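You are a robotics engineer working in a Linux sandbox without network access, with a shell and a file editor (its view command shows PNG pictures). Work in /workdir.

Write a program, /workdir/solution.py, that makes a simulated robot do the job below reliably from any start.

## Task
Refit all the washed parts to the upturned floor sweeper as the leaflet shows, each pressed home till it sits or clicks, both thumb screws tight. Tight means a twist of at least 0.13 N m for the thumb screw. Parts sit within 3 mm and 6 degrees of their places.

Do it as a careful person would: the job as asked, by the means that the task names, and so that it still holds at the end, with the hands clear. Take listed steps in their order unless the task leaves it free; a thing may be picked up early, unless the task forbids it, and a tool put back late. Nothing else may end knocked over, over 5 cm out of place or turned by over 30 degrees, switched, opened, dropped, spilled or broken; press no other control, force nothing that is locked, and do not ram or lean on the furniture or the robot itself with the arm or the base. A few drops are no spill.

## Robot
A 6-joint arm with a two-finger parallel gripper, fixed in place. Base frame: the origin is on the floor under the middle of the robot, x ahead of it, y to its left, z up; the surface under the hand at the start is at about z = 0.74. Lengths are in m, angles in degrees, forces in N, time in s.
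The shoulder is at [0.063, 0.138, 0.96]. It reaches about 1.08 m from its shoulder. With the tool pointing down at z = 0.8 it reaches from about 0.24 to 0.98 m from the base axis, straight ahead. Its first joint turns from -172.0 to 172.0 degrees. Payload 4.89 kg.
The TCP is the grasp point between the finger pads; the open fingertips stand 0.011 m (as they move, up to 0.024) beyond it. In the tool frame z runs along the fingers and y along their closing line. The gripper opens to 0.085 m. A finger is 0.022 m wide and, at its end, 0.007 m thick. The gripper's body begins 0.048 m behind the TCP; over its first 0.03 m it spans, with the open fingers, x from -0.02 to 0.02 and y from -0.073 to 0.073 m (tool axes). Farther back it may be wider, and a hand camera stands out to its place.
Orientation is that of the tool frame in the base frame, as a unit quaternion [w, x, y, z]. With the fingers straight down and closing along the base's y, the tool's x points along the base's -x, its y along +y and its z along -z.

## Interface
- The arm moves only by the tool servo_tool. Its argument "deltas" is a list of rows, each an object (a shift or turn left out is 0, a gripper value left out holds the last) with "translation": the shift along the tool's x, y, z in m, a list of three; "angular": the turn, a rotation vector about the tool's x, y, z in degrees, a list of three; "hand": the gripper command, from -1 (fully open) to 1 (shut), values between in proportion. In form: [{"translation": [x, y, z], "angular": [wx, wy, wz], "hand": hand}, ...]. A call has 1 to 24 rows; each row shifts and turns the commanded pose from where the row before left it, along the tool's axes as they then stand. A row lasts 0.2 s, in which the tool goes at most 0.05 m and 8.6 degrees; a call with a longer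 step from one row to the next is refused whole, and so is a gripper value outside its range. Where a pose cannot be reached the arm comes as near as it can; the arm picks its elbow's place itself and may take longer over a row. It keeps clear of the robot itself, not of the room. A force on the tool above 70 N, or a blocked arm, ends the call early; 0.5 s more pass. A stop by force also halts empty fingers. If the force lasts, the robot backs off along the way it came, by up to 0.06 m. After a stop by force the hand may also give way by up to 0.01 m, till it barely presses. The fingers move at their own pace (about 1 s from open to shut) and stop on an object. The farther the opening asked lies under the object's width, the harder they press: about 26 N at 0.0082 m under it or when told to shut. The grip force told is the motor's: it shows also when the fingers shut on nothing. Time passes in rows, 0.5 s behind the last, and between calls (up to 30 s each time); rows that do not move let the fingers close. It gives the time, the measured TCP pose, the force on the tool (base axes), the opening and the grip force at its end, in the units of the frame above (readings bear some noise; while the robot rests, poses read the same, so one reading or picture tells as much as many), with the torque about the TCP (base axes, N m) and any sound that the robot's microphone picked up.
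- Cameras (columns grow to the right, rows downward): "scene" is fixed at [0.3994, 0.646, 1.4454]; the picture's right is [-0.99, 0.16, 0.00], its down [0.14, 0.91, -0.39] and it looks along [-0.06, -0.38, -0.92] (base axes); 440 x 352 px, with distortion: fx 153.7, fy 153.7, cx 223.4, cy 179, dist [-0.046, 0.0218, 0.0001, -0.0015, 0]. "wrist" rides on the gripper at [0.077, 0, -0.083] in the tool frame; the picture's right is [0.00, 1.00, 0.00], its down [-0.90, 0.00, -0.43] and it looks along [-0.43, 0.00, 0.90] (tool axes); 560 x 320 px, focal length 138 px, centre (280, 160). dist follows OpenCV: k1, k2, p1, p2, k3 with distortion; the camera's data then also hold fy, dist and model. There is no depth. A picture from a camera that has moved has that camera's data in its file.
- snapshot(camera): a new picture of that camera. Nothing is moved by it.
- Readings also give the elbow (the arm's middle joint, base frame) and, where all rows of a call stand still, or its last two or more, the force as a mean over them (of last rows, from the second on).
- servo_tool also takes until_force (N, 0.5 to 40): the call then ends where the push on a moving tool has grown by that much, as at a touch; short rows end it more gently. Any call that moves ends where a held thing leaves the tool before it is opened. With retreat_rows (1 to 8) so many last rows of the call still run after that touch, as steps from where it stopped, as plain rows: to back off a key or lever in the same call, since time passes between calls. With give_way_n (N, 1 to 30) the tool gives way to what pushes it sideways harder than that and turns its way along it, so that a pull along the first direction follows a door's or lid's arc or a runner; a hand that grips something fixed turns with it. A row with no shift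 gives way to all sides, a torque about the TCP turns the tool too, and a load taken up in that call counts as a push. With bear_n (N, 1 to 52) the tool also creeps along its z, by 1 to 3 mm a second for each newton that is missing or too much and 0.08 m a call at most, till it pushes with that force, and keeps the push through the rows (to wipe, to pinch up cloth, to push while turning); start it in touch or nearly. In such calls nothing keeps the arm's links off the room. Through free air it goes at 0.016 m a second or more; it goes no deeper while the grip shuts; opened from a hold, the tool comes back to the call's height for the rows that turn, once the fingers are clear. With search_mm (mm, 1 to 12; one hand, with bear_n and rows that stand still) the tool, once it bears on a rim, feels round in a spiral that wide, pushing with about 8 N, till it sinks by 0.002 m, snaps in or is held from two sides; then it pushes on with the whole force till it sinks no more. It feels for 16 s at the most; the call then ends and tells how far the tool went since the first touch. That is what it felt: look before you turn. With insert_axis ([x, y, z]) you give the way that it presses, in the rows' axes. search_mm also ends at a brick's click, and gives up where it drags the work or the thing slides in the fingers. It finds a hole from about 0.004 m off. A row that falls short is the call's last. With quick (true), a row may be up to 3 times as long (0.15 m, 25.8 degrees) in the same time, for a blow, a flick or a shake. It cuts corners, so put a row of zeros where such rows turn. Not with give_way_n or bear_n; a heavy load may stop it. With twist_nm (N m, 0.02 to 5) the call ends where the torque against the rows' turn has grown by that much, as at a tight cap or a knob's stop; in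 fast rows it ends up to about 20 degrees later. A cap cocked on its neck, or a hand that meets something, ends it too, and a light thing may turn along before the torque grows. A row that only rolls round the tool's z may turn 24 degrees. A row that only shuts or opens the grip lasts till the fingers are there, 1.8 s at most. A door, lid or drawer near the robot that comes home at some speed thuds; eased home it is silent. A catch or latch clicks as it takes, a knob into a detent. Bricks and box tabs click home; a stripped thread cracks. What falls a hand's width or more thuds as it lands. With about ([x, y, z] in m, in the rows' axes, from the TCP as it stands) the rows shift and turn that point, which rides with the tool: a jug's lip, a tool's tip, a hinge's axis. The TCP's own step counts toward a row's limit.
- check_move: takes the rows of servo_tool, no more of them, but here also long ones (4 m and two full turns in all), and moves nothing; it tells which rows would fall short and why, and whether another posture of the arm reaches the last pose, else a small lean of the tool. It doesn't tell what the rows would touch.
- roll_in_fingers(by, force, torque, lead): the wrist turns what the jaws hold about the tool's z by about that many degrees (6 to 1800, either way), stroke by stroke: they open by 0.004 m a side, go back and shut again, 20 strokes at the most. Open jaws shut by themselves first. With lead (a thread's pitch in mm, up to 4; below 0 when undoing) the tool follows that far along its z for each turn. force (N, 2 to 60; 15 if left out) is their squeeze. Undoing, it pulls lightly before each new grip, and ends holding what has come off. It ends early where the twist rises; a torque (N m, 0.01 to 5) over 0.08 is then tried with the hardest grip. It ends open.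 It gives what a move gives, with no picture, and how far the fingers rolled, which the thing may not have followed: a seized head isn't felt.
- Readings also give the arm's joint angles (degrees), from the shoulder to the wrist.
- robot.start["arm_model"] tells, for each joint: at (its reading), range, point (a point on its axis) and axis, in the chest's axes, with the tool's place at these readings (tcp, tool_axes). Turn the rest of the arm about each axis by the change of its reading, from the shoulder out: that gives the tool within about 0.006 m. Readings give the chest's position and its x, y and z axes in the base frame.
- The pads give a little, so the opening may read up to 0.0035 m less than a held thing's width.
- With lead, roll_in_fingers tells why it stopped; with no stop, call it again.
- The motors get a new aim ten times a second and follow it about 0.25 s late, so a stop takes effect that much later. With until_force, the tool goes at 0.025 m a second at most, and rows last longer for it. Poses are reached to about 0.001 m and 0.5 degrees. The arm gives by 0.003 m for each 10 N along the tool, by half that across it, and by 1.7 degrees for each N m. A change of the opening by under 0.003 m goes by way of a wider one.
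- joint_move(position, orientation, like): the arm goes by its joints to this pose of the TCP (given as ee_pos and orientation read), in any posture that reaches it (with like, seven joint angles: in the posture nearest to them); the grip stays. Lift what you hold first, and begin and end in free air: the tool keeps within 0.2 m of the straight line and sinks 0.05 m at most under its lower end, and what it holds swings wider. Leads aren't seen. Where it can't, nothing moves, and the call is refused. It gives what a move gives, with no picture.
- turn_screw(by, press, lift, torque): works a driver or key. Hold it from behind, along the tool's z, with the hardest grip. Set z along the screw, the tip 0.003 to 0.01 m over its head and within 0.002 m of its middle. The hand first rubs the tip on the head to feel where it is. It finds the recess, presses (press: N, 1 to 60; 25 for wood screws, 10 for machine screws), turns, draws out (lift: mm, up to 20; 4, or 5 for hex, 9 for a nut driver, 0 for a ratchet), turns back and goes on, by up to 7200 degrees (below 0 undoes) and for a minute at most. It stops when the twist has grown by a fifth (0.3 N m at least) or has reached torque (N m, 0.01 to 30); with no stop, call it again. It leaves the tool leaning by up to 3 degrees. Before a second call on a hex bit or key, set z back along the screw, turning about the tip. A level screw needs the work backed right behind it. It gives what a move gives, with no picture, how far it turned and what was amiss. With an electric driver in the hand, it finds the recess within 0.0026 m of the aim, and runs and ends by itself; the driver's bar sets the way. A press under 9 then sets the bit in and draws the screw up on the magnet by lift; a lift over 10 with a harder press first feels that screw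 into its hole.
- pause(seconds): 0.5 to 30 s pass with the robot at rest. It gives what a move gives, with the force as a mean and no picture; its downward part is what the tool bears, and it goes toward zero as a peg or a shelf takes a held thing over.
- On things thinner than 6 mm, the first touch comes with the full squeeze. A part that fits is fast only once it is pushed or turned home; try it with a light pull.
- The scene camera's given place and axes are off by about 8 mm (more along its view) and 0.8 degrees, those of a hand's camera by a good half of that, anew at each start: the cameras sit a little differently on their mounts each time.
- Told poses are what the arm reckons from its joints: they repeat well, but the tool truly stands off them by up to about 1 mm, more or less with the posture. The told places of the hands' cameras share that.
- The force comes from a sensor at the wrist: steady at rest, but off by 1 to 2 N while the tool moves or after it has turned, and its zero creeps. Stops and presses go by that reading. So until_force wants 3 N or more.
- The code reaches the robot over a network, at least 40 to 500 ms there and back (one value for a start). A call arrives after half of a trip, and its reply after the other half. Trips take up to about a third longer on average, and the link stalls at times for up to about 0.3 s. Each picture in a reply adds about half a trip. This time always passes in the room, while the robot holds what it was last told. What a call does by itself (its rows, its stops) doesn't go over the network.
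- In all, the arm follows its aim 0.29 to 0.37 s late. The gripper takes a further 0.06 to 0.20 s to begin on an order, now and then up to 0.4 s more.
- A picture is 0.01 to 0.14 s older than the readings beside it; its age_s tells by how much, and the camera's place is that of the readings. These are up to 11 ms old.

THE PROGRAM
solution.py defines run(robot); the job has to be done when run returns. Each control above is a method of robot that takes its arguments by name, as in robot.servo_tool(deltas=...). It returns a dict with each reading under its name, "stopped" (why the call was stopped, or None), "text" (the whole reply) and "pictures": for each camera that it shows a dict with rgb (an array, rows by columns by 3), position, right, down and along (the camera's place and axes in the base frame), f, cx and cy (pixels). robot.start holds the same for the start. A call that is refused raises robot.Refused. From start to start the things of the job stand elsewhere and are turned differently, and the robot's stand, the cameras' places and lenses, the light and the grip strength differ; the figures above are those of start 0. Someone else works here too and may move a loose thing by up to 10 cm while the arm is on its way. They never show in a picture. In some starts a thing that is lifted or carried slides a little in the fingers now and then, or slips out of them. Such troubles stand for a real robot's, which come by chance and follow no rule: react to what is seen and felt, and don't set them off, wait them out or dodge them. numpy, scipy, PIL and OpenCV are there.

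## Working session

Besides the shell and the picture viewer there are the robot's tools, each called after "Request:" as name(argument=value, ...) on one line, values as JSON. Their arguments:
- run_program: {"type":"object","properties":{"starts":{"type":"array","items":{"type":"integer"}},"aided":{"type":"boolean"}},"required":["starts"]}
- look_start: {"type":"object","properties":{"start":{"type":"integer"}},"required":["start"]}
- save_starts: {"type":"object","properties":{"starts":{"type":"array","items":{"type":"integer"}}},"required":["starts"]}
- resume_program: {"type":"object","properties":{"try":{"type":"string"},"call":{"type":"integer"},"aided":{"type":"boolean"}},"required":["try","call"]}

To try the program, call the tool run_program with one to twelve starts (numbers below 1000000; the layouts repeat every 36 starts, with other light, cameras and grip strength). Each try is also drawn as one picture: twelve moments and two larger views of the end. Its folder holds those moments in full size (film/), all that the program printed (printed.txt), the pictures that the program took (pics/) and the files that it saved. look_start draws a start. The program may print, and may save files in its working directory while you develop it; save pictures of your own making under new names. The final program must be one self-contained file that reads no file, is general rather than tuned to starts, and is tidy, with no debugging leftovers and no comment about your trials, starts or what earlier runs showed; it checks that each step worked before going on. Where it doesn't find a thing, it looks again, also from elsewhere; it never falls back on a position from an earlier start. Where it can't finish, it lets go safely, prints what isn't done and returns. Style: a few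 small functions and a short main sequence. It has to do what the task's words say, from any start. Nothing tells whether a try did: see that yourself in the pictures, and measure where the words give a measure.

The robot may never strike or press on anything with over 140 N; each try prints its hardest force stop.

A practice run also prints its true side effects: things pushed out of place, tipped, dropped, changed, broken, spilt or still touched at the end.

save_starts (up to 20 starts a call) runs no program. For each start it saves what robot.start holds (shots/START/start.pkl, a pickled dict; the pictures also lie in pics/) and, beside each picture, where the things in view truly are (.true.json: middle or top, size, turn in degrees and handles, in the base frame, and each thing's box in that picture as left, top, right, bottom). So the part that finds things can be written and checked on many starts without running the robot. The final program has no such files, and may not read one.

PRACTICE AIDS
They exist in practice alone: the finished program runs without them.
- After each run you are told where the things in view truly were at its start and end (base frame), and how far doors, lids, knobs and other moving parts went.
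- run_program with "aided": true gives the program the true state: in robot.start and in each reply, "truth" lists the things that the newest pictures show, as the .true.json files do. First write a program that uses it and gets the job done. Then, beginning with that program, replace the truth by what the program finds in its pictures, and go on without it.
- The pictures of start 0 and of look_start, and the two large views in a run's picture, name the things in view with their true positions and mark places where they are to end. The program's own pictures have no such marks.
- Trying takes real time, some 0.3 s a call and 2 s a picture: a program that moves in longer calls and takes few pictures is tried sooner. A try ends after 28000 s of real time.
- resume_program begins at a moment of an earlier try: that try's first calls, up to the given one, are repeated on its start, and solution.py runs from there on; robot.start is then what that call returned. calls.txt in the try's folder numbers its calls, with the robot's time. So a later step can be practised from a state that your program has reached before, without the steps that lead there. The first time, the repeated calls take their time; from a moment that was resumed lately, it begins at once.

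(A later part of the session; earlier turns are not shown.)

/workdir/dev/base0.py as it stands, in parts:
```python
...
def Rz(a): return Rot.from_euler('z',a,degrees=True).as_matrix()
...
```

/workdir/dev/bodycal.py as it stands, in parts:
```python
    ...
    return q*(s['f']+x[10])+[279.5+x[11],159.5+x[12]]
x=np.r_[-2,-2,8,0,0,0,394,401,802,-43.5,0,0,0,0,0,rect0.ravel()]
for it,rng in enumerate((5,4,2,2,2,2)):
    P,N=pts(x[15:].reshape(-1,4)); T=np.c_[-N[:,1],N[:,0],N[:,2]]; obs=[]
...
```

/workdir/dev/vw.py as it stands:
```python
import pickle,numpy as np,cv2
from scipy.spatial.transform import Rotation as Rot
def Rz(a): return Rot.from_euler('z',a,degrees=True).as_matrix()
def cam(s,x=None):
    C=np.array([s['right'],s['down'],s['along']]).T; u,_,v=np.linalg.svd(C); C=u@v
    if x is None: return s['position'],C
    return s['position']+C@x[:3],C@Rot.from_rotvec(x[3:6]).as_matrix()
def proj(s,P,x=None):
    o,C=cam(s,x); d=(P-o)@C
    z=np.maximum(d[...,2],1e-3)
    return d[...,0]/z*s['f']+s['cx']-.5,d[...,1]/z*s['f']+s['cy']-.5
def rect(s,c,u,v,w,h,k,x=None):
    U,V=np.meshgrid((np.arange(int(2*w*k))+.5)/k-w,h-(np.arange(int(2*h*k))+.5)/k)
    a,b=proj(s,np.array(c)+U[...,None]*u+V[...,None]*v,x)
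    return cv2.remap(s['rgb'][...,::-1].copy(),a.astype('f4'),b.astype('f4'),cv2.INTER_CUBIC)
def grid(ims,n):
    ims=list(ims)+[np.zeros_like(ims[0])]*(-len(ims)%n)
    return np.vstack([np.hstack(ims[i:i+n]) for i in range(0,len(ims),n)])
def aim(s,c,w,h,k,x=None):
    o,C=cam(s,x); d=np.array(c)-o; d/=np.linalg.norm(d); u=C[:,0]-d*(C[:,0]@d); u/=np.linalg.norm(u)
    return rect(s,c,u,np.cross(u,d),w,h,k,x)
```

View /workdir/tmp/o3.png

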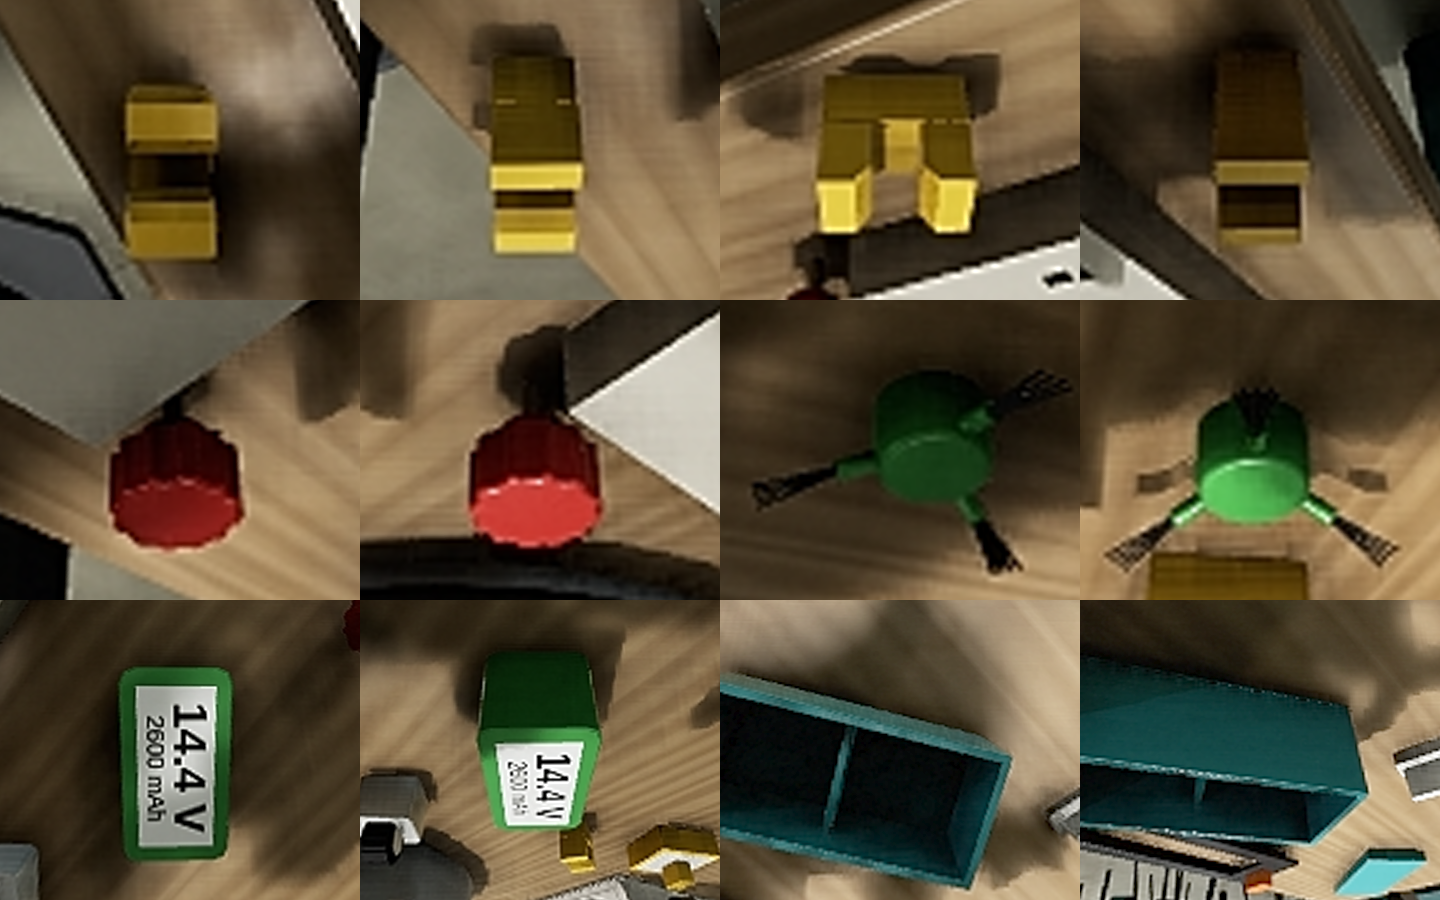

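```bash
cd /workdir && sed -i 's/x=np.r_\[-2,-2,8,0,0,0,394,401,802,-43.5,/x=np.r_[0,0,0,0,0,0,float(sys.argv[2]),float(sys.argv[3]),802,float(sys.argv[4]),/; s/enumerate((5,4,2,2,2,2))/zip((0,0,0,1,2,3,4,5),(10,8,5,4,2,2,2,2))/; s/^rect0=.*/rect0=np.array([[0,101,111,51],[0,62,119,13],[0,15,178,60],[118,15,32,76],[0,-63,69,38],[0,-122,31,31],[64,-63,6,6]],float)/' dev/bodycal.py && python3 dev/bodycal.py runs/006_start0/shots.pkl 395 452 -45| tail -11;  python3 dev/bodycal.py runs/005_start1/shots.pkl 394 401 -43| tail -9 | head -1
cat > tmp/a.py <<'E'
import sys;sys.path.insert(0,'dev')
from vw import *
A=pickle.load(open('runs/006_start0/shots.pkl','rb'))
x=np.load('runs/006_start0/shots.pkl.cal.npy')
S=[s for s in A if s['tag']=='hand']
ims=[]
for i in (0,3,6,9):
    s=S[i]; im=cv2.resize((255*(s['rgb'][120:,100:460,::-1]/255)**.6).astype('u1'),None,fx=2,fy=2,interpolation=cv2.INTER_CUBIC)
    w=s['w']*1e3; tip=24.3-57.15+np.sqrt(57.15**2-(w/2-4.9)**2)
    P=np.array([(a,m*(w/2+b),tip-c) for a in (-11,11) for m in (-1,1) for b in (0,7) for c in (0,37)])/1e3
    u,v=proj(s,s['p']+P@s['R'].T,x)
    for a,b in zip(u,v): cv2.circle(im,(int((a-100+.5)*2),int((b-120+.5)*2)),2,(0,0,255),-1)
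    ims.append(im)
cv2.imwrite('tmp/o.png',grid(ims,2))
E
python3 tmp/a.py
```

```text
0.11974122737516046 [ -3.34   1.74  -7.86  -0.33   0.13   0.37 395.95 452.11 802.6  -44.94  -0.1    0.23   0.13  -0.72  -0.1 ]
0.12446431211613178 [ -3.42   1.7   -7.95  -0.28   0.08   0.37 395.95 452.11 802.56 -44.95   0.     0.     0.     0.    -0.1 ]
0.12516777494730685 [ -3.42   1.7   -7.95  -0.28   0.08   0.37 396.01 452.18 802.56 -44.95   0.     0.     0.     0.    -0.1 ]
[[   0.    100.92  111.31   51.28]
 [   0.     61.83  119.38   13.17]
 [   0.     14.78  178.68   60.09]
 [ 118.16   14.77   32.17   76.23]
 [  -0.    -63.35   69.28   38.24]
 [  -0.   -122.33   31.15   31.17]
 [  64.09  -63.34    5.99    6.  ]]
[0.15 0.14 0.1  0.13 0.17 0.14 0.1  0.16 0.18 0.11 0.1  0.11]
0.14803079327578184 [ -2.56  -2.55   8.65  -0.21  -0.16   0.05 393.41 401.01 802.23 -43.43   0.     0.     0.     0.    -0.12]
```

View /workdir/tmp/o.png

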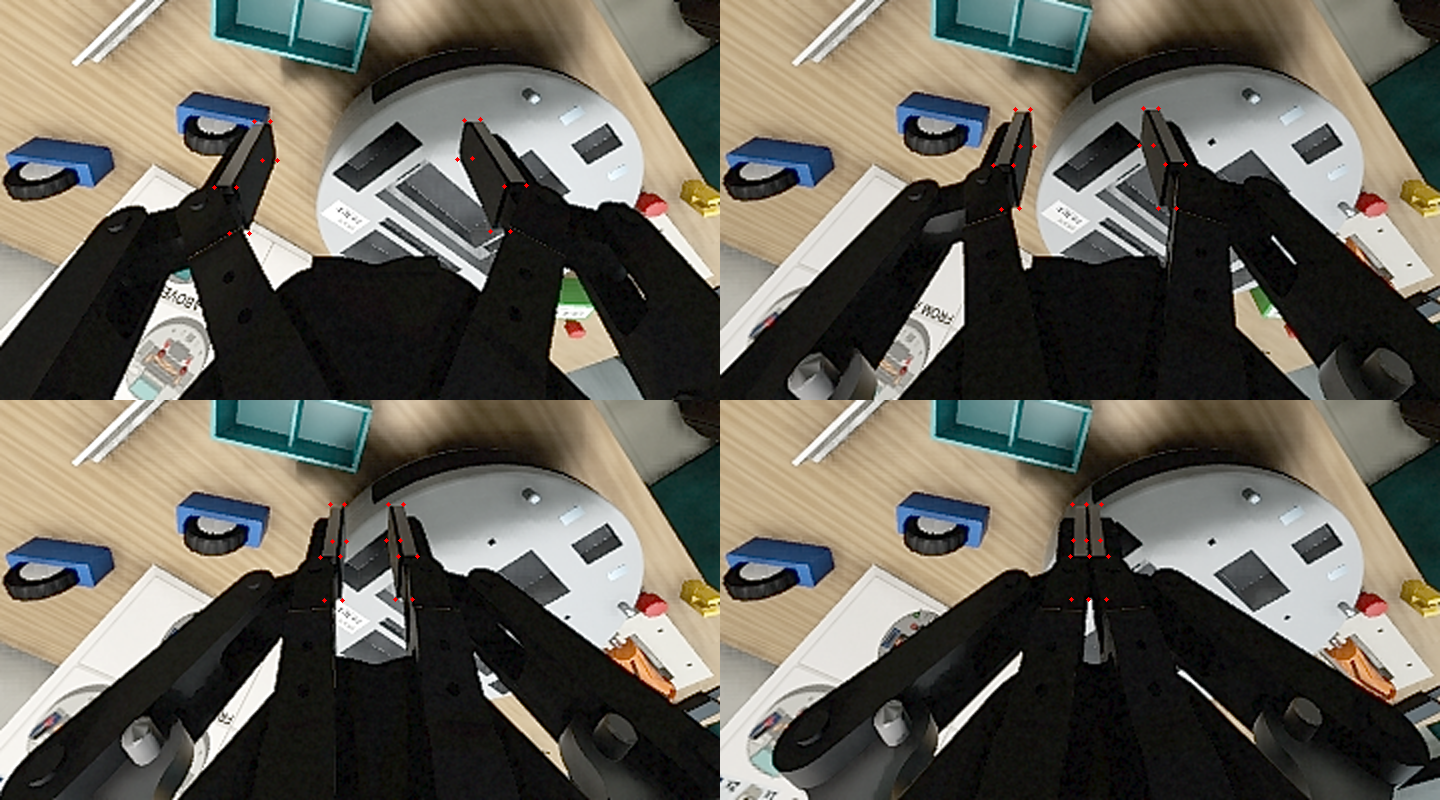

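```bash
cd /workdir && mkdir -p src && cat > src/10_geometry.py <<'E'
import cv2
import numpy as np
from scipy.optimize import least_squares
from scipy.spatial.transform import Rotation


# ---------------------------------------------------------------- poses

def pose(x=0.0, y=0.0, z=0.0, rx=0.0, ry=0.0, rz=0.0):
    """A 4 x 4 pose from a shift (mm) and a rotation vector (degrees)."""
    T = np.eye(4)
    T[:3, :3] = cv2.Rodrigues(np.radians([rx, ry, rz], dtype=float))[0]
    T[:3, 3] = x, y, z
    return T


def inv(T):
    return np.linalg.inv(T)


def apply(T, points):
    return np.asarray(points, float) @ T[:3, :3].T + T[:3, 3]


def turn_of(T):
    return Rotation.from_matrix(T[:3, :3]).as_rotvec(degrees=True)


def yaw_of(T):
    return np.degrees(np.arctan2(T[1, 0], T[0, 0]))


def wrap(angle, period=360.0):
    return (angle + period / 2) % period - period / 2


def norm(v):
    return np.linalg.norm(v, axis=-1)


def unit(v):
    return v / np.maximum(norm(v), 1e-12)[..., None]


# ---------------------------------------------------------------- shapes

def prism(outline, lo, hi, colour, axis=2):
    """A convex outline drawn out along an axis: (near face, far face, colour)."""
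    ends = [np.insert(np.array(outline, float), axis, at, axis=1) for at in (lo, hi)]
    return ends[0], ends[1], colour


def box(w, d, lo, hi, colour, x=0.0, y=0.0):
    return prism([(x + i * w / 2, y + j * d / 2) for i, j in ((1, 1), (-1, 1), (-1, -1), (1, -1))], lo, hi, colour)


def arc(radius, a=0.0, b=0.0, half=False):
    t = np.linspace(0, np.pi, 13) if half else np.linspace(0, 2 * np.pi, 24 if radius < 50 else 96, endpoint=False)
    return np.c_[a + radius * np.cos(t), b + radius * np.sin(t)]


def moved(T, solid):
    return apply(T, solid[0]), apply(T, solid[1]), solid[2]


class Shape:
    """A union of coloured prisms, with points spread along its edges."""

    def __init__(self, *solids, spacing=2.0):
        self.solids = [np.vstack(s[:2]) for s in solids]
        self.corners = np.vstack(self.solids)
        self.colours = np.array([COLOURS.index(s[2]) for s in solids])
        planes, self.first, edges = [], [], []
        for near, far, _ in solids:
            up = unit(far[0] - near[0])
            sides = unit(np.cross(np.roll(near, -1, 0) - near, up))
            sides *= np.sign(sides[0] @ (near[0] - near.mean(0)))
            self.first.append(len(planes))
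            planes += [(*n, n @ p) for n, p in [(-up, near[0]), (up, far[0]), *zip(sides, near)]]
            for i, side in enumerate(sides):
                j = (i + 1) % len(sides)
                for a, b, other in ((near[i], near[j], -up), (far[i], far[j], up), (near[i], far[i], sides[i - 1])):
                    count = max(1, int(norm(b - a) / spacing) - 1)
                    edges += [(a + (b - a) * (k + 1) / (count + 1), unit(b - a), side, other) for k in range(count)]
        self.planes = np.array(planes)
        self.points, self.tangents, self.face_a, self.face_b = np.array(edges).transpose(1, 0, 2)

    def cast(self, T, rays):
        """Depth and colour at which camera rays meet the shape, whose pose before the camera is T."""
        normals = self.planes[:, :3] @ T[:3, :3].T
        slope = rays @ normals.T + 1e-12
        depth = (self.planes[:, 3] + normals @ T[:3, 3]) / slope
        enter = np.maximum.reduceat(np.where(slope < 0, depth, 0), self.first, axis=1)
        leave = np.minimum.reduceat(np.where(slope > 0, depth, FAR), self.first, axis=1)
        hit = np.where(enter < leave, enter, FAR)
        return hit.min(1), np.where(hit.min(1) < FAR, self.colours[hit.argmin(1)], -1)


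def tip_depth(opening):
    """How far the fingertips stand beyond the TCP at this opening."""
    return np.sqrt(57.15 ** 2 - (opening / 2 - 5.4) ** 2) - 32.8


def hand_shape(opening):
    tip, half = tip_depth(opening), opening / 2
    solids = [box(76, 150, -90, -46, 'black')]
    for s in (-1, 1):
        link = [(half - 1, tip - 15), (half + 15, tip - 15), (half + 35, tip - 38), (75, -70), (0, -70), (half - 2, tip - 44)]
        solids += [box(23, 8, tip - 38, tip + 0.5, 'black', y=s * (half + 3.5)),
                   prism([(s * y, z) for y, z in link[:3] + link[5:]], -13, 13, 'black', 0),
                   prism([(s * y, z) for y, z in link[2:]], -20, 20, 'black', 0)]
    return Shape(*solids, spacing=FAR)

FAR = 1e6
COLOURS = ['wood', 'black', 'white', 'red', 'orange', 'yellow', 'green', 'teal', 'blue']
E
cat > dev/mfit.py <<'E'
# offline: fit dimensions of the parts to many views
import sys,pickle,json
exec(open('/workdir/src/10_geometry.py').read())
sys.path.insert(0,'/workdir/dev'); import vw
np.set_printoptions(precision=2,suppress=True,linewidth=170)
def load(run):
    S=pickle.load(open(f'/workdir/runs/{run}/shots.pkl','rb')); x=np.load(f'/workdir/runs/{run}/shots.pkl.cal.npy')
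    for s in S:
        o,C=vw.cam(s,x); T=np.eye(4); T[:3,:3]=C; T[:3,3]=o*1e3-[0,0,740]; s['cam']=T; s['x']=x
        s['sm']=cv2.GaussianBlur(s['rgb'].astype('f4'),(0,0),.6)
    return [s for s in S if s['tag']!='hand']
def px(P): return P[...,:2]/P[...,2:]*138.1+[279.5,159.5]
def samples(fn,par,ref):
    # same sample topology as ref
    out=[]
    for (n,f,_),(n0,f0,_) in zip(fn(**par),ref):
        for i in range(len(n)):
            j=(i+1)%len(n)
            for a,b,l in ((n[i],n[j],norm(n0[i]-n0[j])),(f[i],f[j],norm(f0[i]-f0[j])),(n[i],f[i],norm(n0[i]-f0[i]))):
                c=max(1,int(l/2)-1); out.append(a+(b-a)*((np.arange(c)+1)/(c+1))[:,None])
    return np.vstack(out)
def visible(sh,T,crease=True):
    P=apply(T,sh.points); eye=inv(T)[:3,3]-sh.points
    fa=(sh.face_a*eye).sum(1)>0; fb=(sh.face_b*eye).sum(1)>0; sharp=(sh.face_a*sh.face_b).sum(1)<.9
    q=px(P); i=np.where(((fa!=fb)|(fa&sharp))&(P[:,2]>20)&(q[:,0]>5)&(q[:,0]<555)&(q[:,1]>4)&(q[:,1]<176))[0]
    if not len(i): return i,None,None
    q=q[i];t=unit(px(P[i]+.1*sh.tangents[i]@T[:3,:3].T)-q); n=np.c_[t[:,1],-t[:,0]]
    ray=lambda q:np.c_[(q-[279.5,159.5])/138.1,np.ones(len(q))]
    d0,_=sh.cast(T,ray(q)); (d1,c1),(d2,c2)=sh.cast(T,ray(q-.3*n)),sh.cast(T,ray(q+.3*n))
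    z=P[i,2]; ok=(d0>z-.1)&((c1!=c2)|(abs(d1+d2-2*z)>z/138*.2)&crease)
    return i[ok],q[ok],n[ok]
def fit(name,fn,par,free,insts,rngs=(4,3,2,1.5,1.5),maxd=230,crease=True,show=4,w=.04):
    par=dict(par); poses=[np.array(p,float) for _,p in insts]; bias=0
    for rng in rngs:
        ref=fn(**par); sh=Shape(*ref); obs=[]
        for k,(S,_) in enumerate(insts):
            p=poses[k]; T0=pose(*p[:3],0,0,p[3])
            for s in S:
                T=inv(s['cam'])@T0
                if norm(T[:3,3])>maxd: continue
                i,q,n=visible(sh,T,crease)
                if len(i)<15: continue
                ks=np.arange(-rng-.5,rng+.51,.25); Q=(q[:,None]+n[:,None]*ks[:,None]).astype('f4')
                I=cv2.remap(s['sm'],Q[...,0],Q[...,1],cv2.INTER_CUBIC); G=norm(I[:,4:]-I[:,:-4]); j=G.argmax(1); a=np.arange(len(j))
                ok=(j>0)&(j<G.shape[1]-1)&(G[a,j]>9); j=j.clip(1,G.shape[1]-2)
                d=ks[2:-2][j]+.125*(G[a,j-1]-G[a,j+1])/(G[a,j-1]-2*G[a,j]+G[a,j+1]-1e-9)
                obs.append((k,s,i[ok],n[ok],(q+n*d[:,None])[ok]))
        fr=free if rng!=rngs[0] else []
        def res(x):
            P=samples(fn,{**par,**dict(zip(fr,x))},ref) if fr else sh.points; ps=x[len(fr):].reshape(-1,4); Ts=[pose(*p[:3],0,0,p[3]) for p in ps]
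            return np.concatenate([((px(apply(inv(s['cam'])@Ts[k],P[i]))-q)*n).sum(1) for k,s,i,n,q in obs]+[(x-x0)*.2])
        x0=np.r_[[par[f] for f in fr],np.ravel(poses)]
        o=least_squares(res,x0,loss='cauchy',f_scale=.25*rng,max_nfev=12); par.update(zip(fr,o.x)); poses=list(o.x[len(fr):].reshape(-1,4))
    print(name,len(obs),'views res',round(np.median(abs(o.fun)),2),{f:round(float(par[f]),1) for f in free},*poses)
    sh=Shape(*fn(**par)); ims=[]
    obs.sort(key=lambda o:-len(o[2])/(inv(o[1]['cam'])@np.r_[poses[o[0]][:3],1])[2])
    for k,s,*_ in obs[:show]:
        p=poses[k]; i,q,n=visible(sh,inv(s['cam'])@pose(*p[:3],0,0,p[3]),crease)
        c=(q.max(0)+q.min(0))/2; z=min(400/(np.ptp(q[:,0])+12),300/(np.ptp(q[:,1])+12)); M=np.array([[z,0,200-z*c[0]],[0,z,150-z*c[1]]])
        im=cv2.warpAffine((255*(s['rgb'][...,::-1]/255)**.7).astype('u1'),M,(400,300),flags=cv2.INTER_CUBIC)
        for a in q*z+M[:,2]: cv2.circle(im,tuple(np.round(a).astype(int)),1,(255,0,255),-1)
        ims.append(im)
    return ims
E
cat > tmp/f.py <<'E'
exec(open('/workdir/dev/mfit.py').read())
A=load('005_start1');B=load('006_start0'); ims=[]
PM=(-1,1)
def bearing(w=16,d=28,h=28,b=12,g=4.5,g2=7,c=24): return [box(w,d,0,b,'yellow')]+[prism([(s*d/2,b),(s*d/2,h),(s*g2,h),(s*g,c),(s*g,b)],-w/2,w/2,'yellow',0) for s in PM]
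def filt(w=49,d=42,h=20,w2=43,d2=36,w3=12,d3=18,H=35): return [box(w,d,0,h,'yellow'),box(w2,d2,h,h+.01,'white'),box(w3,d3,h+.01,H,'yellow')]
def wheel(w=31,d=75,h=31,r=28,t=20,r2=16): return [box(w,d,0,h,'blue'),prism(arc(r,0,h,True),-t/2,t/2,'black',0),prism(arc(r2,0,h,True),-t/2-.01,t/2+.01,'white',0)]
def screw(r=11.5,h=16,H=32,r2=2.5): return [prism(arc(r),h,H,'red'),prism(arc(r2),0,h,'black')]
def brush(r=11,h=17): return [prism(arc(r),0,h,'green')]
def battery(w=68,d=37,h=37,w2=56,d2=26): return [box(w,d,0,h,'green'),box(w2,d2,h,h+.01,'white')]
def wiper(w=118,d=12,h=8,t=3,H=26,w2=118): return [box(w,d,0,h,'white'),box(w2,t,h,H,'white')]
def cover(w=77,d=45,h=15,w2=148,d2=20,h2=3,x=64,r=3.2): return [box(w,d,0,h,'black'),box(w2,d2,0,h2,'black')]+[prism(arc(r,s*x),h2,h2+.01,'wood') for s in PM]
def lid(w=110,d=50,h0=3,h=13): return [box(w,d,h0,h,'teal')]
def guard(w=192,d=72,h0=7,h=12,wi=138,di=42,tx=80,tw=12,td=24,H=26): return [box(w,(d-di)/2,h0,h,'black',y=s*(d+di)/4) for s in PM]+[box((w-wi)/2,di,h0,h,'black',x=s*(w+wi)/4) for s in PM]+[box(tw,td,h,H,'orange',x=s*tx) for s in PM]
def cup(w=110,d=50,h=44,t=3.5,t2=3.5,t3=3,h2=30): return [box(w,t,0,h,'teal',y=s*(d-t)/2) for s in PM]+[box(t2,d-2*t,0,h,'teal',x=s*(w-t2)/2) for s in PM]+[box(t3,d-2*t,0,h2,'teal')]
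def roller(r=17,a=63,b=68,r2=4,l=86,r3=15): return [prism(arc(r,0,17),s*a,s*b,'orange',0) for s in PM]+[prism(arc(r2,0,17),-l,l,'white',0),prism(arc(r3,0,17),-a,a,'orange',0)]
import inspect
def F(fn,insts,fix='',over={},**k):
    par={n:p.default for n,p in inspect.signature(fn).parameters.items()}; par.update(over)
    ims.extend(fit(fn.__name__,fn,par,[p for p in par if p not in fix.split()],insts,**k))
if __name__=='__main__':
  F(bearing,[(B,(108,483,0,17)),(A,(364,823,0,119))],'h',show=2)
  F(filt,[(A,(38,662,0,-46)),(A,(709,109,0,124)),(B,(808,180,0,146))],'H',show=2)
  F(wheel,[(A,(724,300,0,-42)),(B,(633,370,0,76))],show=2)
  F(screw,[(A,(238,740,0,0)),(B,(177,482,0,0))],'H',show=1)
  F(battery,[(B,(212,679,0,-6))],'h',show=1)
  F(wiper,[(A,(567,231,0,-44)),(B,(695,275,0,-145))],'H',show=2)
  F(cover,[(A,(228,605,0,-51))],'h',show=2)
  F(guard,[(A,(601,83,0,127)),(B,(514,138,0,-40))],'H',show=2)
  F(roller,[(A,(160,556,5,-45)),(B,(134,603,5,-44))],show=2)
  cv2.imwrite('tmp/o.png',vw.grid(ims,4))
E
time python3 tmp/f.py
```

```text
bearing 21 views res 0.24 {'w': 15.6, 'd': 27.9, 'b': 13.7, 'g': 4.5, 'g2': 7.4, 'c': 24.1} [107.54 482.57   0.38  17.21] [362.78 821.74   0.26 118.82]
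filt 37 views res 0.36 {'w': 48.4, 'd': 42.0, 'h': 19.1, 'w2': 42.4, 'd2': 36.1, 'w3': 11.5, 'd3': 17.3} [ 36.79 660.8    0.08 -46.19] [707.66 108.76  -0.03 123.98] [808.88 179.1    0.42 145.76]
wheel 24 views res 0.25 {'w': 31.0, 'd': 74.8, 'h': 27.6, 'r': 27.6, 't': 17.8, 'r2': 18.4} [723.05 299.96   1.96 -41.69] [632.44 369.3    2.54  75.96]
screw 35 views res 0.35 {'r': 12.3, 'h': 19.7, 'r2': 1.0} [237.25 739.51  -0.65   1.25] [176.68 481.66  -0.12   0.94]
battery 6 views res 0.19 {'w': 67.3, 'd': 36.6, 'w2': 56.3, 'd2': 26.1} [212.06 678.22   0.74  -5.96]
wiper 34 views res 0.33 {'w': 117.8, 'd': 11.9, 'h': 8.9, 't': 3.8, 'w2': 113.4} [566.3  230.38  -0.25 -44.22] [ 694.51  274.      0.37 -144.7 ]
cover 25 views res 0.22 {'w': 75.6, 'd': 44.5, 'w2': 147.7, 'd2': 21.7, 'h2': 4.0, 'x': 64.2, 'r': 3.9} [227.17 604.46  -0.09 -50.96]
guard 21 views res 0.29 {'w': 191.5, 'd': 71.4, 'h0': 9.1, 'h': 12.8, 'wi': 138.2, 'di': 42.8, 'tx': 82.2, 'tw': 11.4, 'td': 23.1} [599.81  82.4   -0.95 127.13] [513.76 136.67  -0.43 -39.7 ]
roller 43 views res 0.51 {'r': 17.1, 'a': 62.0, 'b': 66.0, 'r2': 4.0, 'l': 85.2, 'r3': 15.2} [160.17 556.54   5.87 -45.24] [134.1  602.2    5.88 -44.12]
real	0m16.265s
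user	0m28.370s
sys	0m0.699s
```

View /workdir/tmp/o.png

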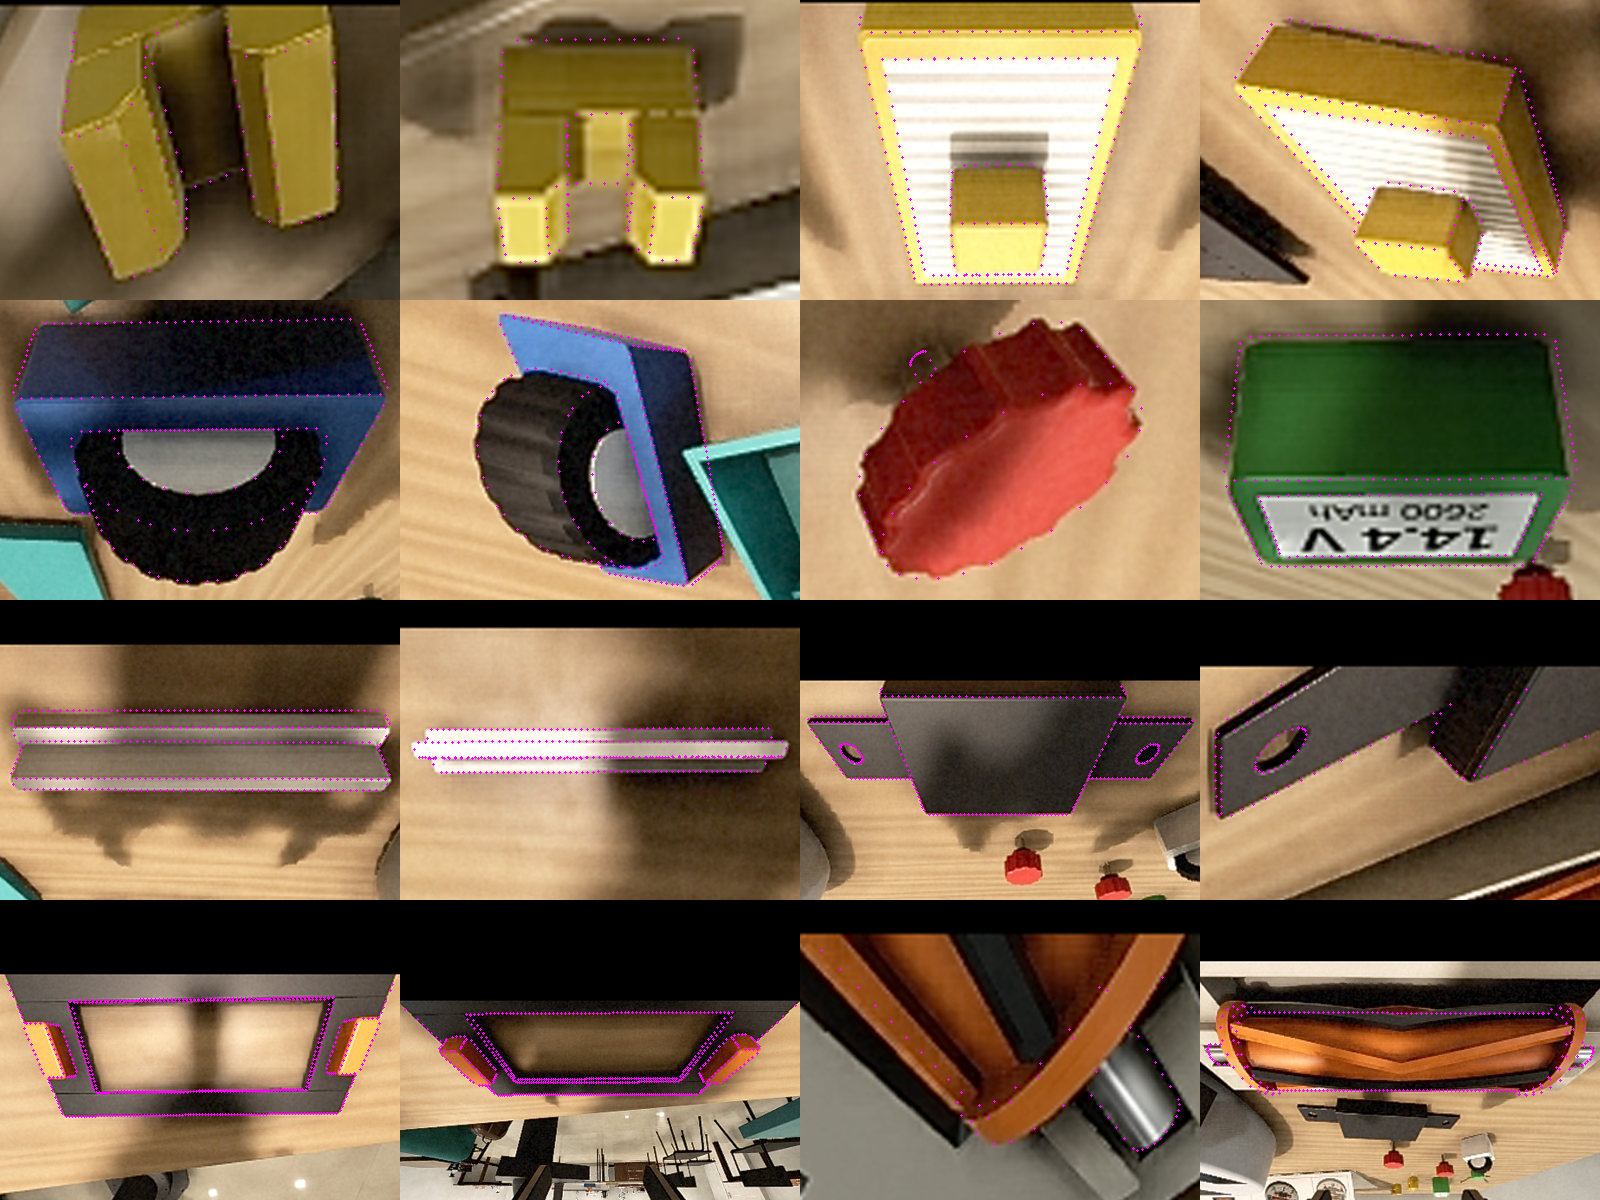

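```bash
cd /workdir
cat > tmp/a.py <<'E'
exec(open('/workdir/dev/mfit.py').read())
A=load('005_start1');B=load('006_start0')
def avg(S,c,yaw,w,h,k,maxd=200,g=.7):
    R=vw.Rz(yaw); acc=0;wt=1e-6
    for s in S:
        if norm(s['cam'][:3,3]-c)>maxd: continue
        a=((np.array(c)+[0,0,740])/1e3,R[:,0],R[:,1],w/1e3,h/1e3,k*1e3,s['x'])
        m=np.zeros_like(s['rgb']); m[3:180,3:-3]=1
        m=vw.rect({**s,'rgb':m},*a); acc=acc+m*vw.rect(s,*a).astype('f4'); wt=wt+m
    return cv2.resize((255*(acc/wt/255)**g).astype('u1'),(400,400))
ims=[avg(A,(655,360,44),0,100,100,2),avg(A,(745,181,13),0,100,100,2),avg(B,(575,275,44),0,100,100,2),avg(A,(178,730,28),0,25,25,8),avg(A,(228,864,17),-46,40,40,5,170),avg(B,(742,223,17),-117,40,40,5,170)]
Tb=pose(393.6,401.2,62.2,0,0,-43.43)
for z in (-10,-13,-16,-19): ims.append(avg(A,apply(Tb,(75,15,z)),-43.43,25,25,8,230,.5))
ims.append(avg(A,apply(Tb,(84,-107,10)),-43.43,10,10,20,230,1));ims.append(avg(A,apply(Tb,(-84,-107,10)),-43.43,10,10,20,230,1))
cv2.imwrite('tmp/o.png',vw.grid(ims,4))
E
python3 tmp/a.py
```

```text
(no output)
```

View /workdir/tmp/o.png

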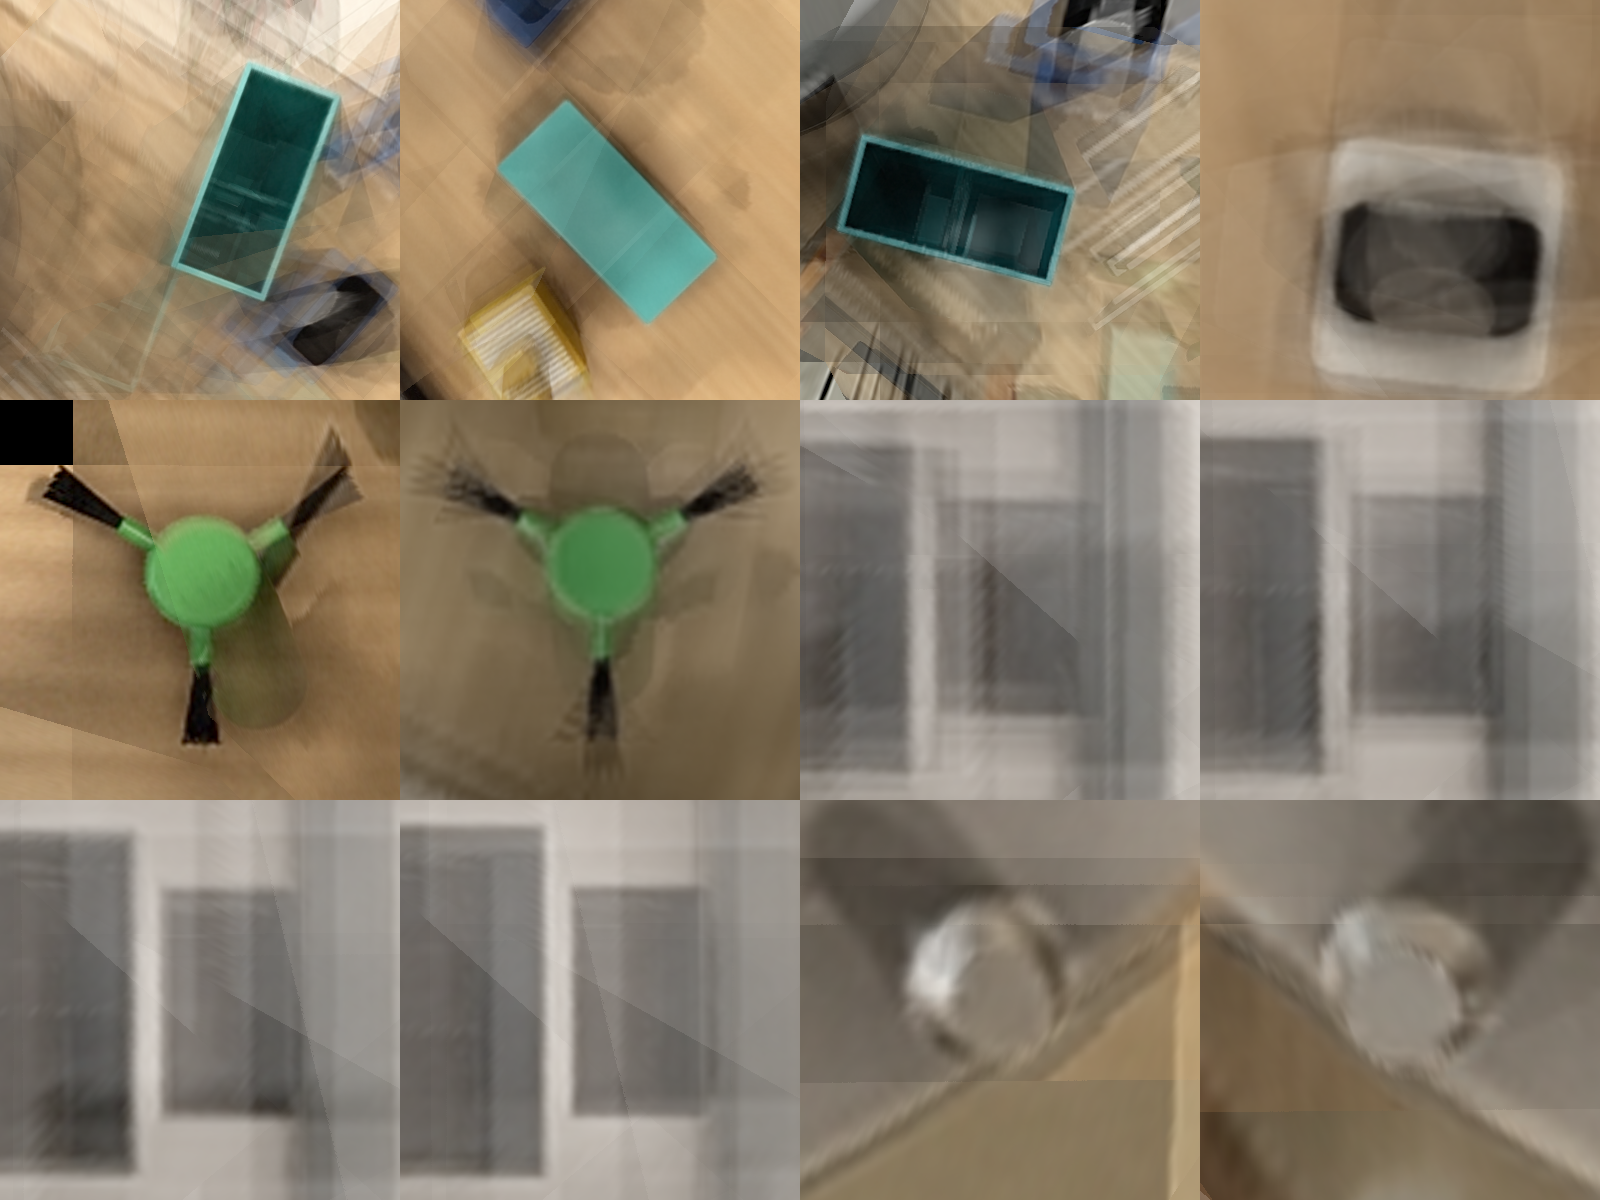

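```bash
cd /workdir && cat > tmp/g.py <<'E'
__name__='x'
exec(open('/workdir/tmp/f.py').read())
def caster(w=30,d=30,h=28,r=13,t=14,r2=8): return [box(w,d,0,h,'white'),prism(arc(r,0,h,True),-t/2,t/2,'black',0),prism(arc(r2,0,h,True),-t/2-.01,t/2+.01,'white',0)]
def brush(r=11,h=17,z0=9,a=15,l=18,L=34): return [prism(arc(r),0,h,'green')]+[moved(pose(rz=k)@pose(z=z0,ry=-a),s) for k in (30,150,270) for s in (box(l,4,-2,2,'green',x=l/2),prism([(l,-1.8),(L,-3.5),(L,3.5),(l,1.8)],-.6,.6,'black'))]
def body(R=150,cy=0,z=-18,bx=80,bw=17,bd=29,ww=136,wd=44,gw=178,gd=60,lx=88,ly=86,lw=41,ld=24): return [prism(arc(R,0,cy),-25.1,-25,'white')][:0]+[box(bw,bd,z,z+.01,'black',s*bx,15) for s in PM]+[box(ww,wd,z,z+.01,'black',0,15)]+[box(w,d,0,.01,'black',x,y) for x,y,w,d in [(0,101,111,51),(0,62,119,13),(118,15,32,76),(-118,15,32,76),(0,-63,69,38),(0,-122,31,31)]]
def body2(R=150,cy=0,gw=178,gd=60,lx=88,ly=86,lw=41,ld=24,px=84,py=-106,pr=4): return [prism(arc(R,0,cy),-.1,0,'white'),box(gw,gd,0,.01,'black',0,15),box(lw,ld,0,.01,'red',lx,ly)]+[prism(arc(pr,s*px,py),0,9,'red') for s in PM]+[box(w,d,0,.01,'black',x,y) for x,y,w,d in [(0,101,111,51),(0,62,119,13),(118,15,32,76),(-118,15,32,76),(0,-63,69,38),(0,-122,31,31)]]
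F(cup,[(A[40:],(683,370,0,70)),(B,(553,270.5,0,-14))],'h',show=2)
F(lid,[(A,(748.5,175,0,-46.5))],'h',show=1)
F(caster,[(A,(182.6,722,0,85))],'h',over={'h':29},show=2)
F(brush,[(A,(232.5,868,0,-46)),(B,(747.8,219.5,0,-117))],'h',show=1)
F(body,[(A,(393.6,401.2,62.2,-43.43)),(B,(396,452,62.5,-44.95))],show=1,rngs=(2.5,2,1.5,1.5),maxd=200)
F(body2,[(A,(393.6,401.2,62.2,-43.43)),(B,(396,452,62.5,-44.95))],show=1,rngs=(2.5,2,1.5,1.5),maxd=200)
cv2.imwrite('tmp/o.png',vw.grid(ims,4))
E
time python3 tmp/g.py
```

```text
cup 20 views res 0.23 {'w': 110.1, 'd': 49.7, 't': 2.8, 't2': 3.1, 't3': 2.9, 'h2': 30.0} [683.11 369.62  -0.1   69.37] [553.21 269.79   0.27 -14.59]
lid 15 views res 0.24 {'w': 109.9, 'd': 50.0, 'h0': 1.0} [748.6  174.66  -0.44 -46.05]
caster 27 views res 0.47 {'w': 28.8, 'd': 28.5, 'r': 12.6, 't': 13.7, 'r2': 8.0} [182.84 721.86   0.44  84.24]
brush 20 views res 0.35 {'r': 11.1, 'z0': 8.4, 'a': 22.1, 'l': 20.9, 'L': 36.8} [232.65 867.91  -1.59 -46.35] [ 748.32  219.56   -1.1  -116.8 ]
body 25 views res 0.17 {'R': 150.0, 'cy': 0.0, 'z': -18.0, 'bx': 79.5, 'bw': 16.7, 'bd': 29.0, 'ww': 135.8, 'wd': 43.7, 'gw': 178.0, 'gd': 60.0, 'lx': 88.0, 'ly': 86.0, 'lw': 41.0, 'ld': 24.0} [393.42 401.05  62.19 -43.44] [395.86 451.99  62.67 -44.96]
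body2 27 views res 0.17 {'R': 148.6, 'cy': 0.3, 'gw': 178.3, 'gd': 59.8, 'lx': 88.0, 'ly': 85.3, 'lw': 40.2, 'ld': 21.6, 'px': 84.0, 'py': -106.9, 'pr': 4.0} [393.42 401.05  62.18 -43.43] [395.88 452.    62.66 -44.95]
real	0m14.219s
user	0m22.853s
sys	0m0.691s
```

View /workdir/tmp/o.png

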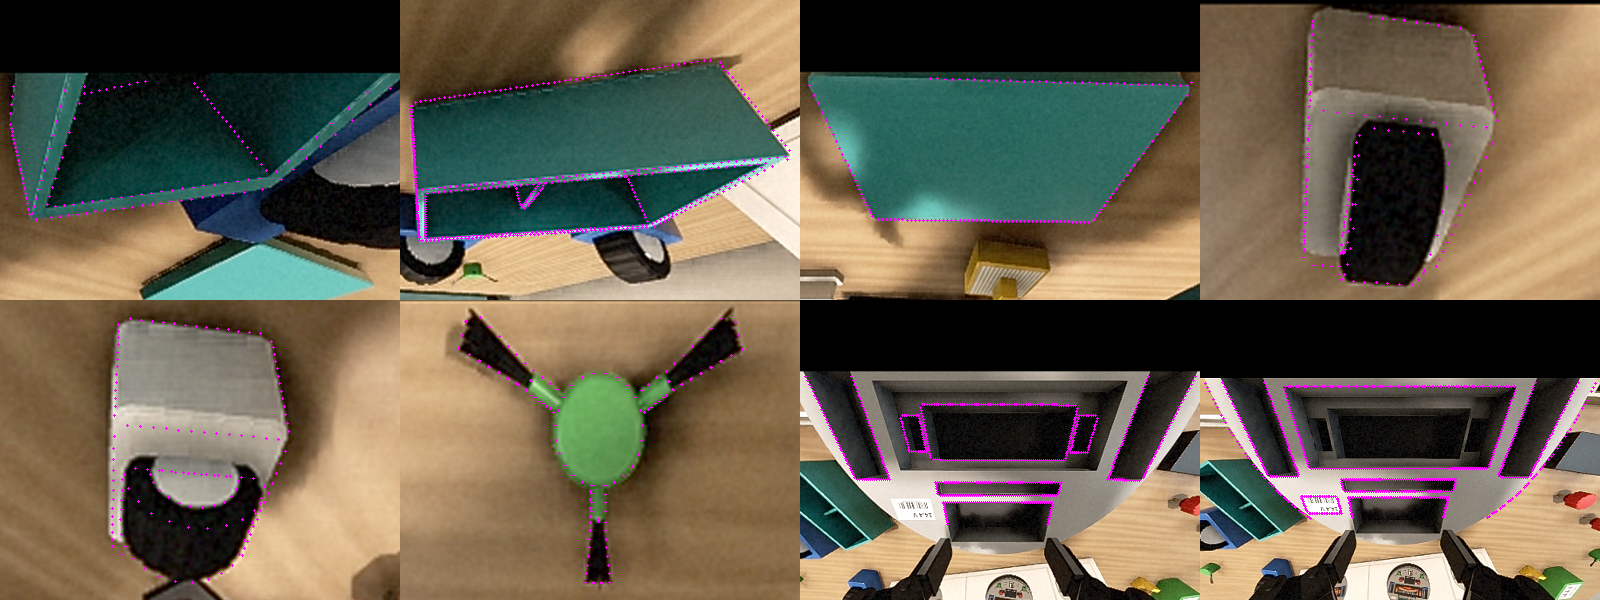

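```bash
cd /workdir && cat > tmp/g.py <<'E'
__name__='x'
exec(open('/workdir/tmp/f.py').read())
def caster(w=30,d=30,h=25,r=13,t=14,r2=8,c=29,k=1.5): return [prism([(w/2,d/2-k),(w/2-k,d/2),(k-w/2,d/2),(-w/2,d/2-k),(-w/2,k-d/2),(k-w/2,-d/2),(w/2-k,-d/2),(w/2,k-d/2)],0,h,'white'),prism(arc(r,0,c),-t/2,t/2,'black',0),prism(arc(r2,0,c),-t/2-.3,t/2+.3,'white',0)]
def lid(w=110,d=50,h0=5,h=13,w2=103,d2=43): return [box(w,d,h0,h,'teal'),box(w2,d2,0,h0,'teal')]
F(caster,[(A,(182.6,722,0,85))],'c',show=3)
F(lid,[(A,(748.5,175,0,-46.5))],'h',show=30,maxd=260)
cv2.imwrite('tmp/o.png',vw.grid(ims[:2]+ims[-8:-2],4))
import json
rows=[]
for s in range(36):
    for t in json.load(open(f'shots/{s}/pics/000_scene.true.json'))['things']:
        rows.append((round(float(np.hypot(t['centre'][0]-.06,t['centre'][1])),3),s,t['name']))
        if t['tilt'] or t['foot_top_z'][0]!=.74 and t['name']!='brush roller': print(s,t)
rows.sort(); print(rows[:8],rows[-25:])
E
time python3 tmp/g.py
```

```text
caster 27 views res 0.29 {'w': 29.9, 'd': 30.0, 'h': 23.8, 'r': 12.2, 't': 13.6, 'r2': 7.4, 'k': 1.6} [182.81 721.69   1.68  83.8 ]
lid 22 views res 0.22 {'w': 110.0, 'd': 50.0, 'h0': 4.6, 'w2': 107.8, 'd2': 46.9} [748.57 174.62  -0.45 -46.03]
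5 {'name': 'brush roller', 'centre': [0.123, 0.789, 0.757], 'size': [0.172, 0.034, 0.034], 'yaw': -28.0, 'tilt': 96, 'foot_top_z': [0.738, 0.775], 'box': [75, 152, 105, 161]}
5 {'name': 'thumb screw', 'centre': [0.178, 0.523, 0.76], 'size': [0.024, 0.024, 0.032], 'yaw': -140.0, 'tilt': 0, 'foot_top_z': [0.744, 0.776], 'box': [95, 178, 102, 184]}
8 {'name': 'brush roller', 'centre': [0.112, 0.909, 0.757], 'size': [0.172, 0.034, 0.034], 'yaw': 45.0, 'tilt': 60, 'foot_top_z': [0.734, 0.78], 'box': [60, 135, 77, 151]}
8 {'name': 'thumb screw', 'centre': [0.142, 0.722, 0.76], 'size': [0.024, 0.024, 0.032], 'yaw': 17.0, 'tilt': 0, 'foot_top_z': [0.744, 0.776], 'box': [81, 148, 86, 154]}
8 {'name': 'thumb screw', 'centre': [0.27, 0.651, 0.752], 'size': [0.024, 0.024, 0.032], 'yaw': 51.0, 'tilt': 91, 'foot_top_z': [0.735, 0.768]}
11 {'name': 'thumb screw', 'centre': [0.263, 0.358, 0.756], 'size': [0.024, 0.024, 0.032], 'yaw': 134.0, 'tilt': 180, 'foot_top_z': [0.74, 0.772], 'box': [300, 195, 308, 202]}
12 {'name': 'brush roller', 'centre': [0.039, 0.645, 0.757], 'size': [0.172, 0.034, 0.034], 'yaw': -47.0, 'tilt': 24, 'foot_top_z': [0.734, 0.779], 'box': [114, 168, 136, 179]}
16 {'name': 'brush roller', 'centre': [0.556, 0.219, 0.76], 'size': [0.172, 0.034, 0.034], 'yaw': 176.0, 'tilt': 3, 'foot_top_z': [0.739, 0.782], 'box': [175, 125, 207, 136]}
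18 {'name': 'thumb screw', 'centre': [-0.018, 0.716, 0.756], 'size': [0.024, 0.024, 0.032], 'yaw': 68.0, 'tilt': 180, 'foot_top_z': [0.74, 0.772], 'box': [299, 214, 306, 221]}
20 {'name': 'brush roller', 'centre': [0.13, 0.976, 0.757], 'size': [0.172, 0.034, 0.034], 'yaw': 74.0, 'tilt': 96, 'foot_top_z': [0.738, 0.775], 'box': [327, 271, 347, 331]}
25 {'name': 'brush roller', 'centre': [0.192, 0.691, 0.757], 'size': [0.172, 0.034, 0.034], 'yaw': 149.0, 'tilt': 96, 'foot_top_z': [0.738, 0.775], 'box': [221, 171, 242, 181]}
29 {'name': 'brush roller', 'centre': [0.079, 0.889, 0.757], 'size': [0.172, 0.034, 0.034], 'yaw': -31.0, 'tilt': 96, 'foot_top_z': [0.738, 0.775], 'box': [76, 224, 120, 264]}
30 {'name': 'brush roller', 'centre': [0.069, 0.672, 0.757], 'size': [0.172, 0.034, 0.034], 'yaw': 88.0, 'tilt': 60, 'foot_top_z': [0.734, 0.78], 'box': [152, 127, 158, 145]}
30 {'name': 'thumb screw', 'centre': [0.25, 0.618, 0.752], 'size': [0.024, 0.024, 0.032], 'yaw': -88.0, 'tilt': 91, 'foot_top_z': [0.735, 0.769]}
[(0.333, 4, 'thumb screw'), (0.377, 2, 'thumb screw'), (0.384, 14, 'thumb screw'), (0.393, 9, 'thumb screw'), (0.412, 11, 'thumb screw'), (0.416, 31, 'thumb screw'), (0.421, 34, 'roller guard'), (0.422, 2, 'pleated filter')] [(0.945, 18, 'roller bearing'), (0.946, 14, 'roller bearing'), (0.946, 15, 'wheel unit'), (0.953, 23, 'roller bearing'), (0.958, 32, 'roller bearing'), (0.959, 21, 'wheel unit'), (0.962, 12, 'wheel unit'), (0.963, 28, 'corner brush'), (0.964, 28, 'wheel unit'), (0.965, 24, 'corner brush'), (0.972, 33, 'pleated filter'), (0.979, 20, 'brush roller'), (0.98, 3, 'battery pack'), (0.981, 30, 'corner brush'), (0.991, 18, 'corner brush'), (0.994, 12, 'battery pack'), (0.999, 28, 'roller bearing'), (1.001, 22, 'battery cover'), (1.003, 20, 'roller bearing'),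 (1.014, 10, 'corner brush'), (1.014, 29, 'corner brush'), (1.015, 35, 'corner brush'), (1.019, 7, 'thumb screw'), (1.019, 24, 'roller bearing'), (1.02, 23, 'corner brush')]
real	0m3.347s
user	0m4.618s
sys	0m0.497s
```

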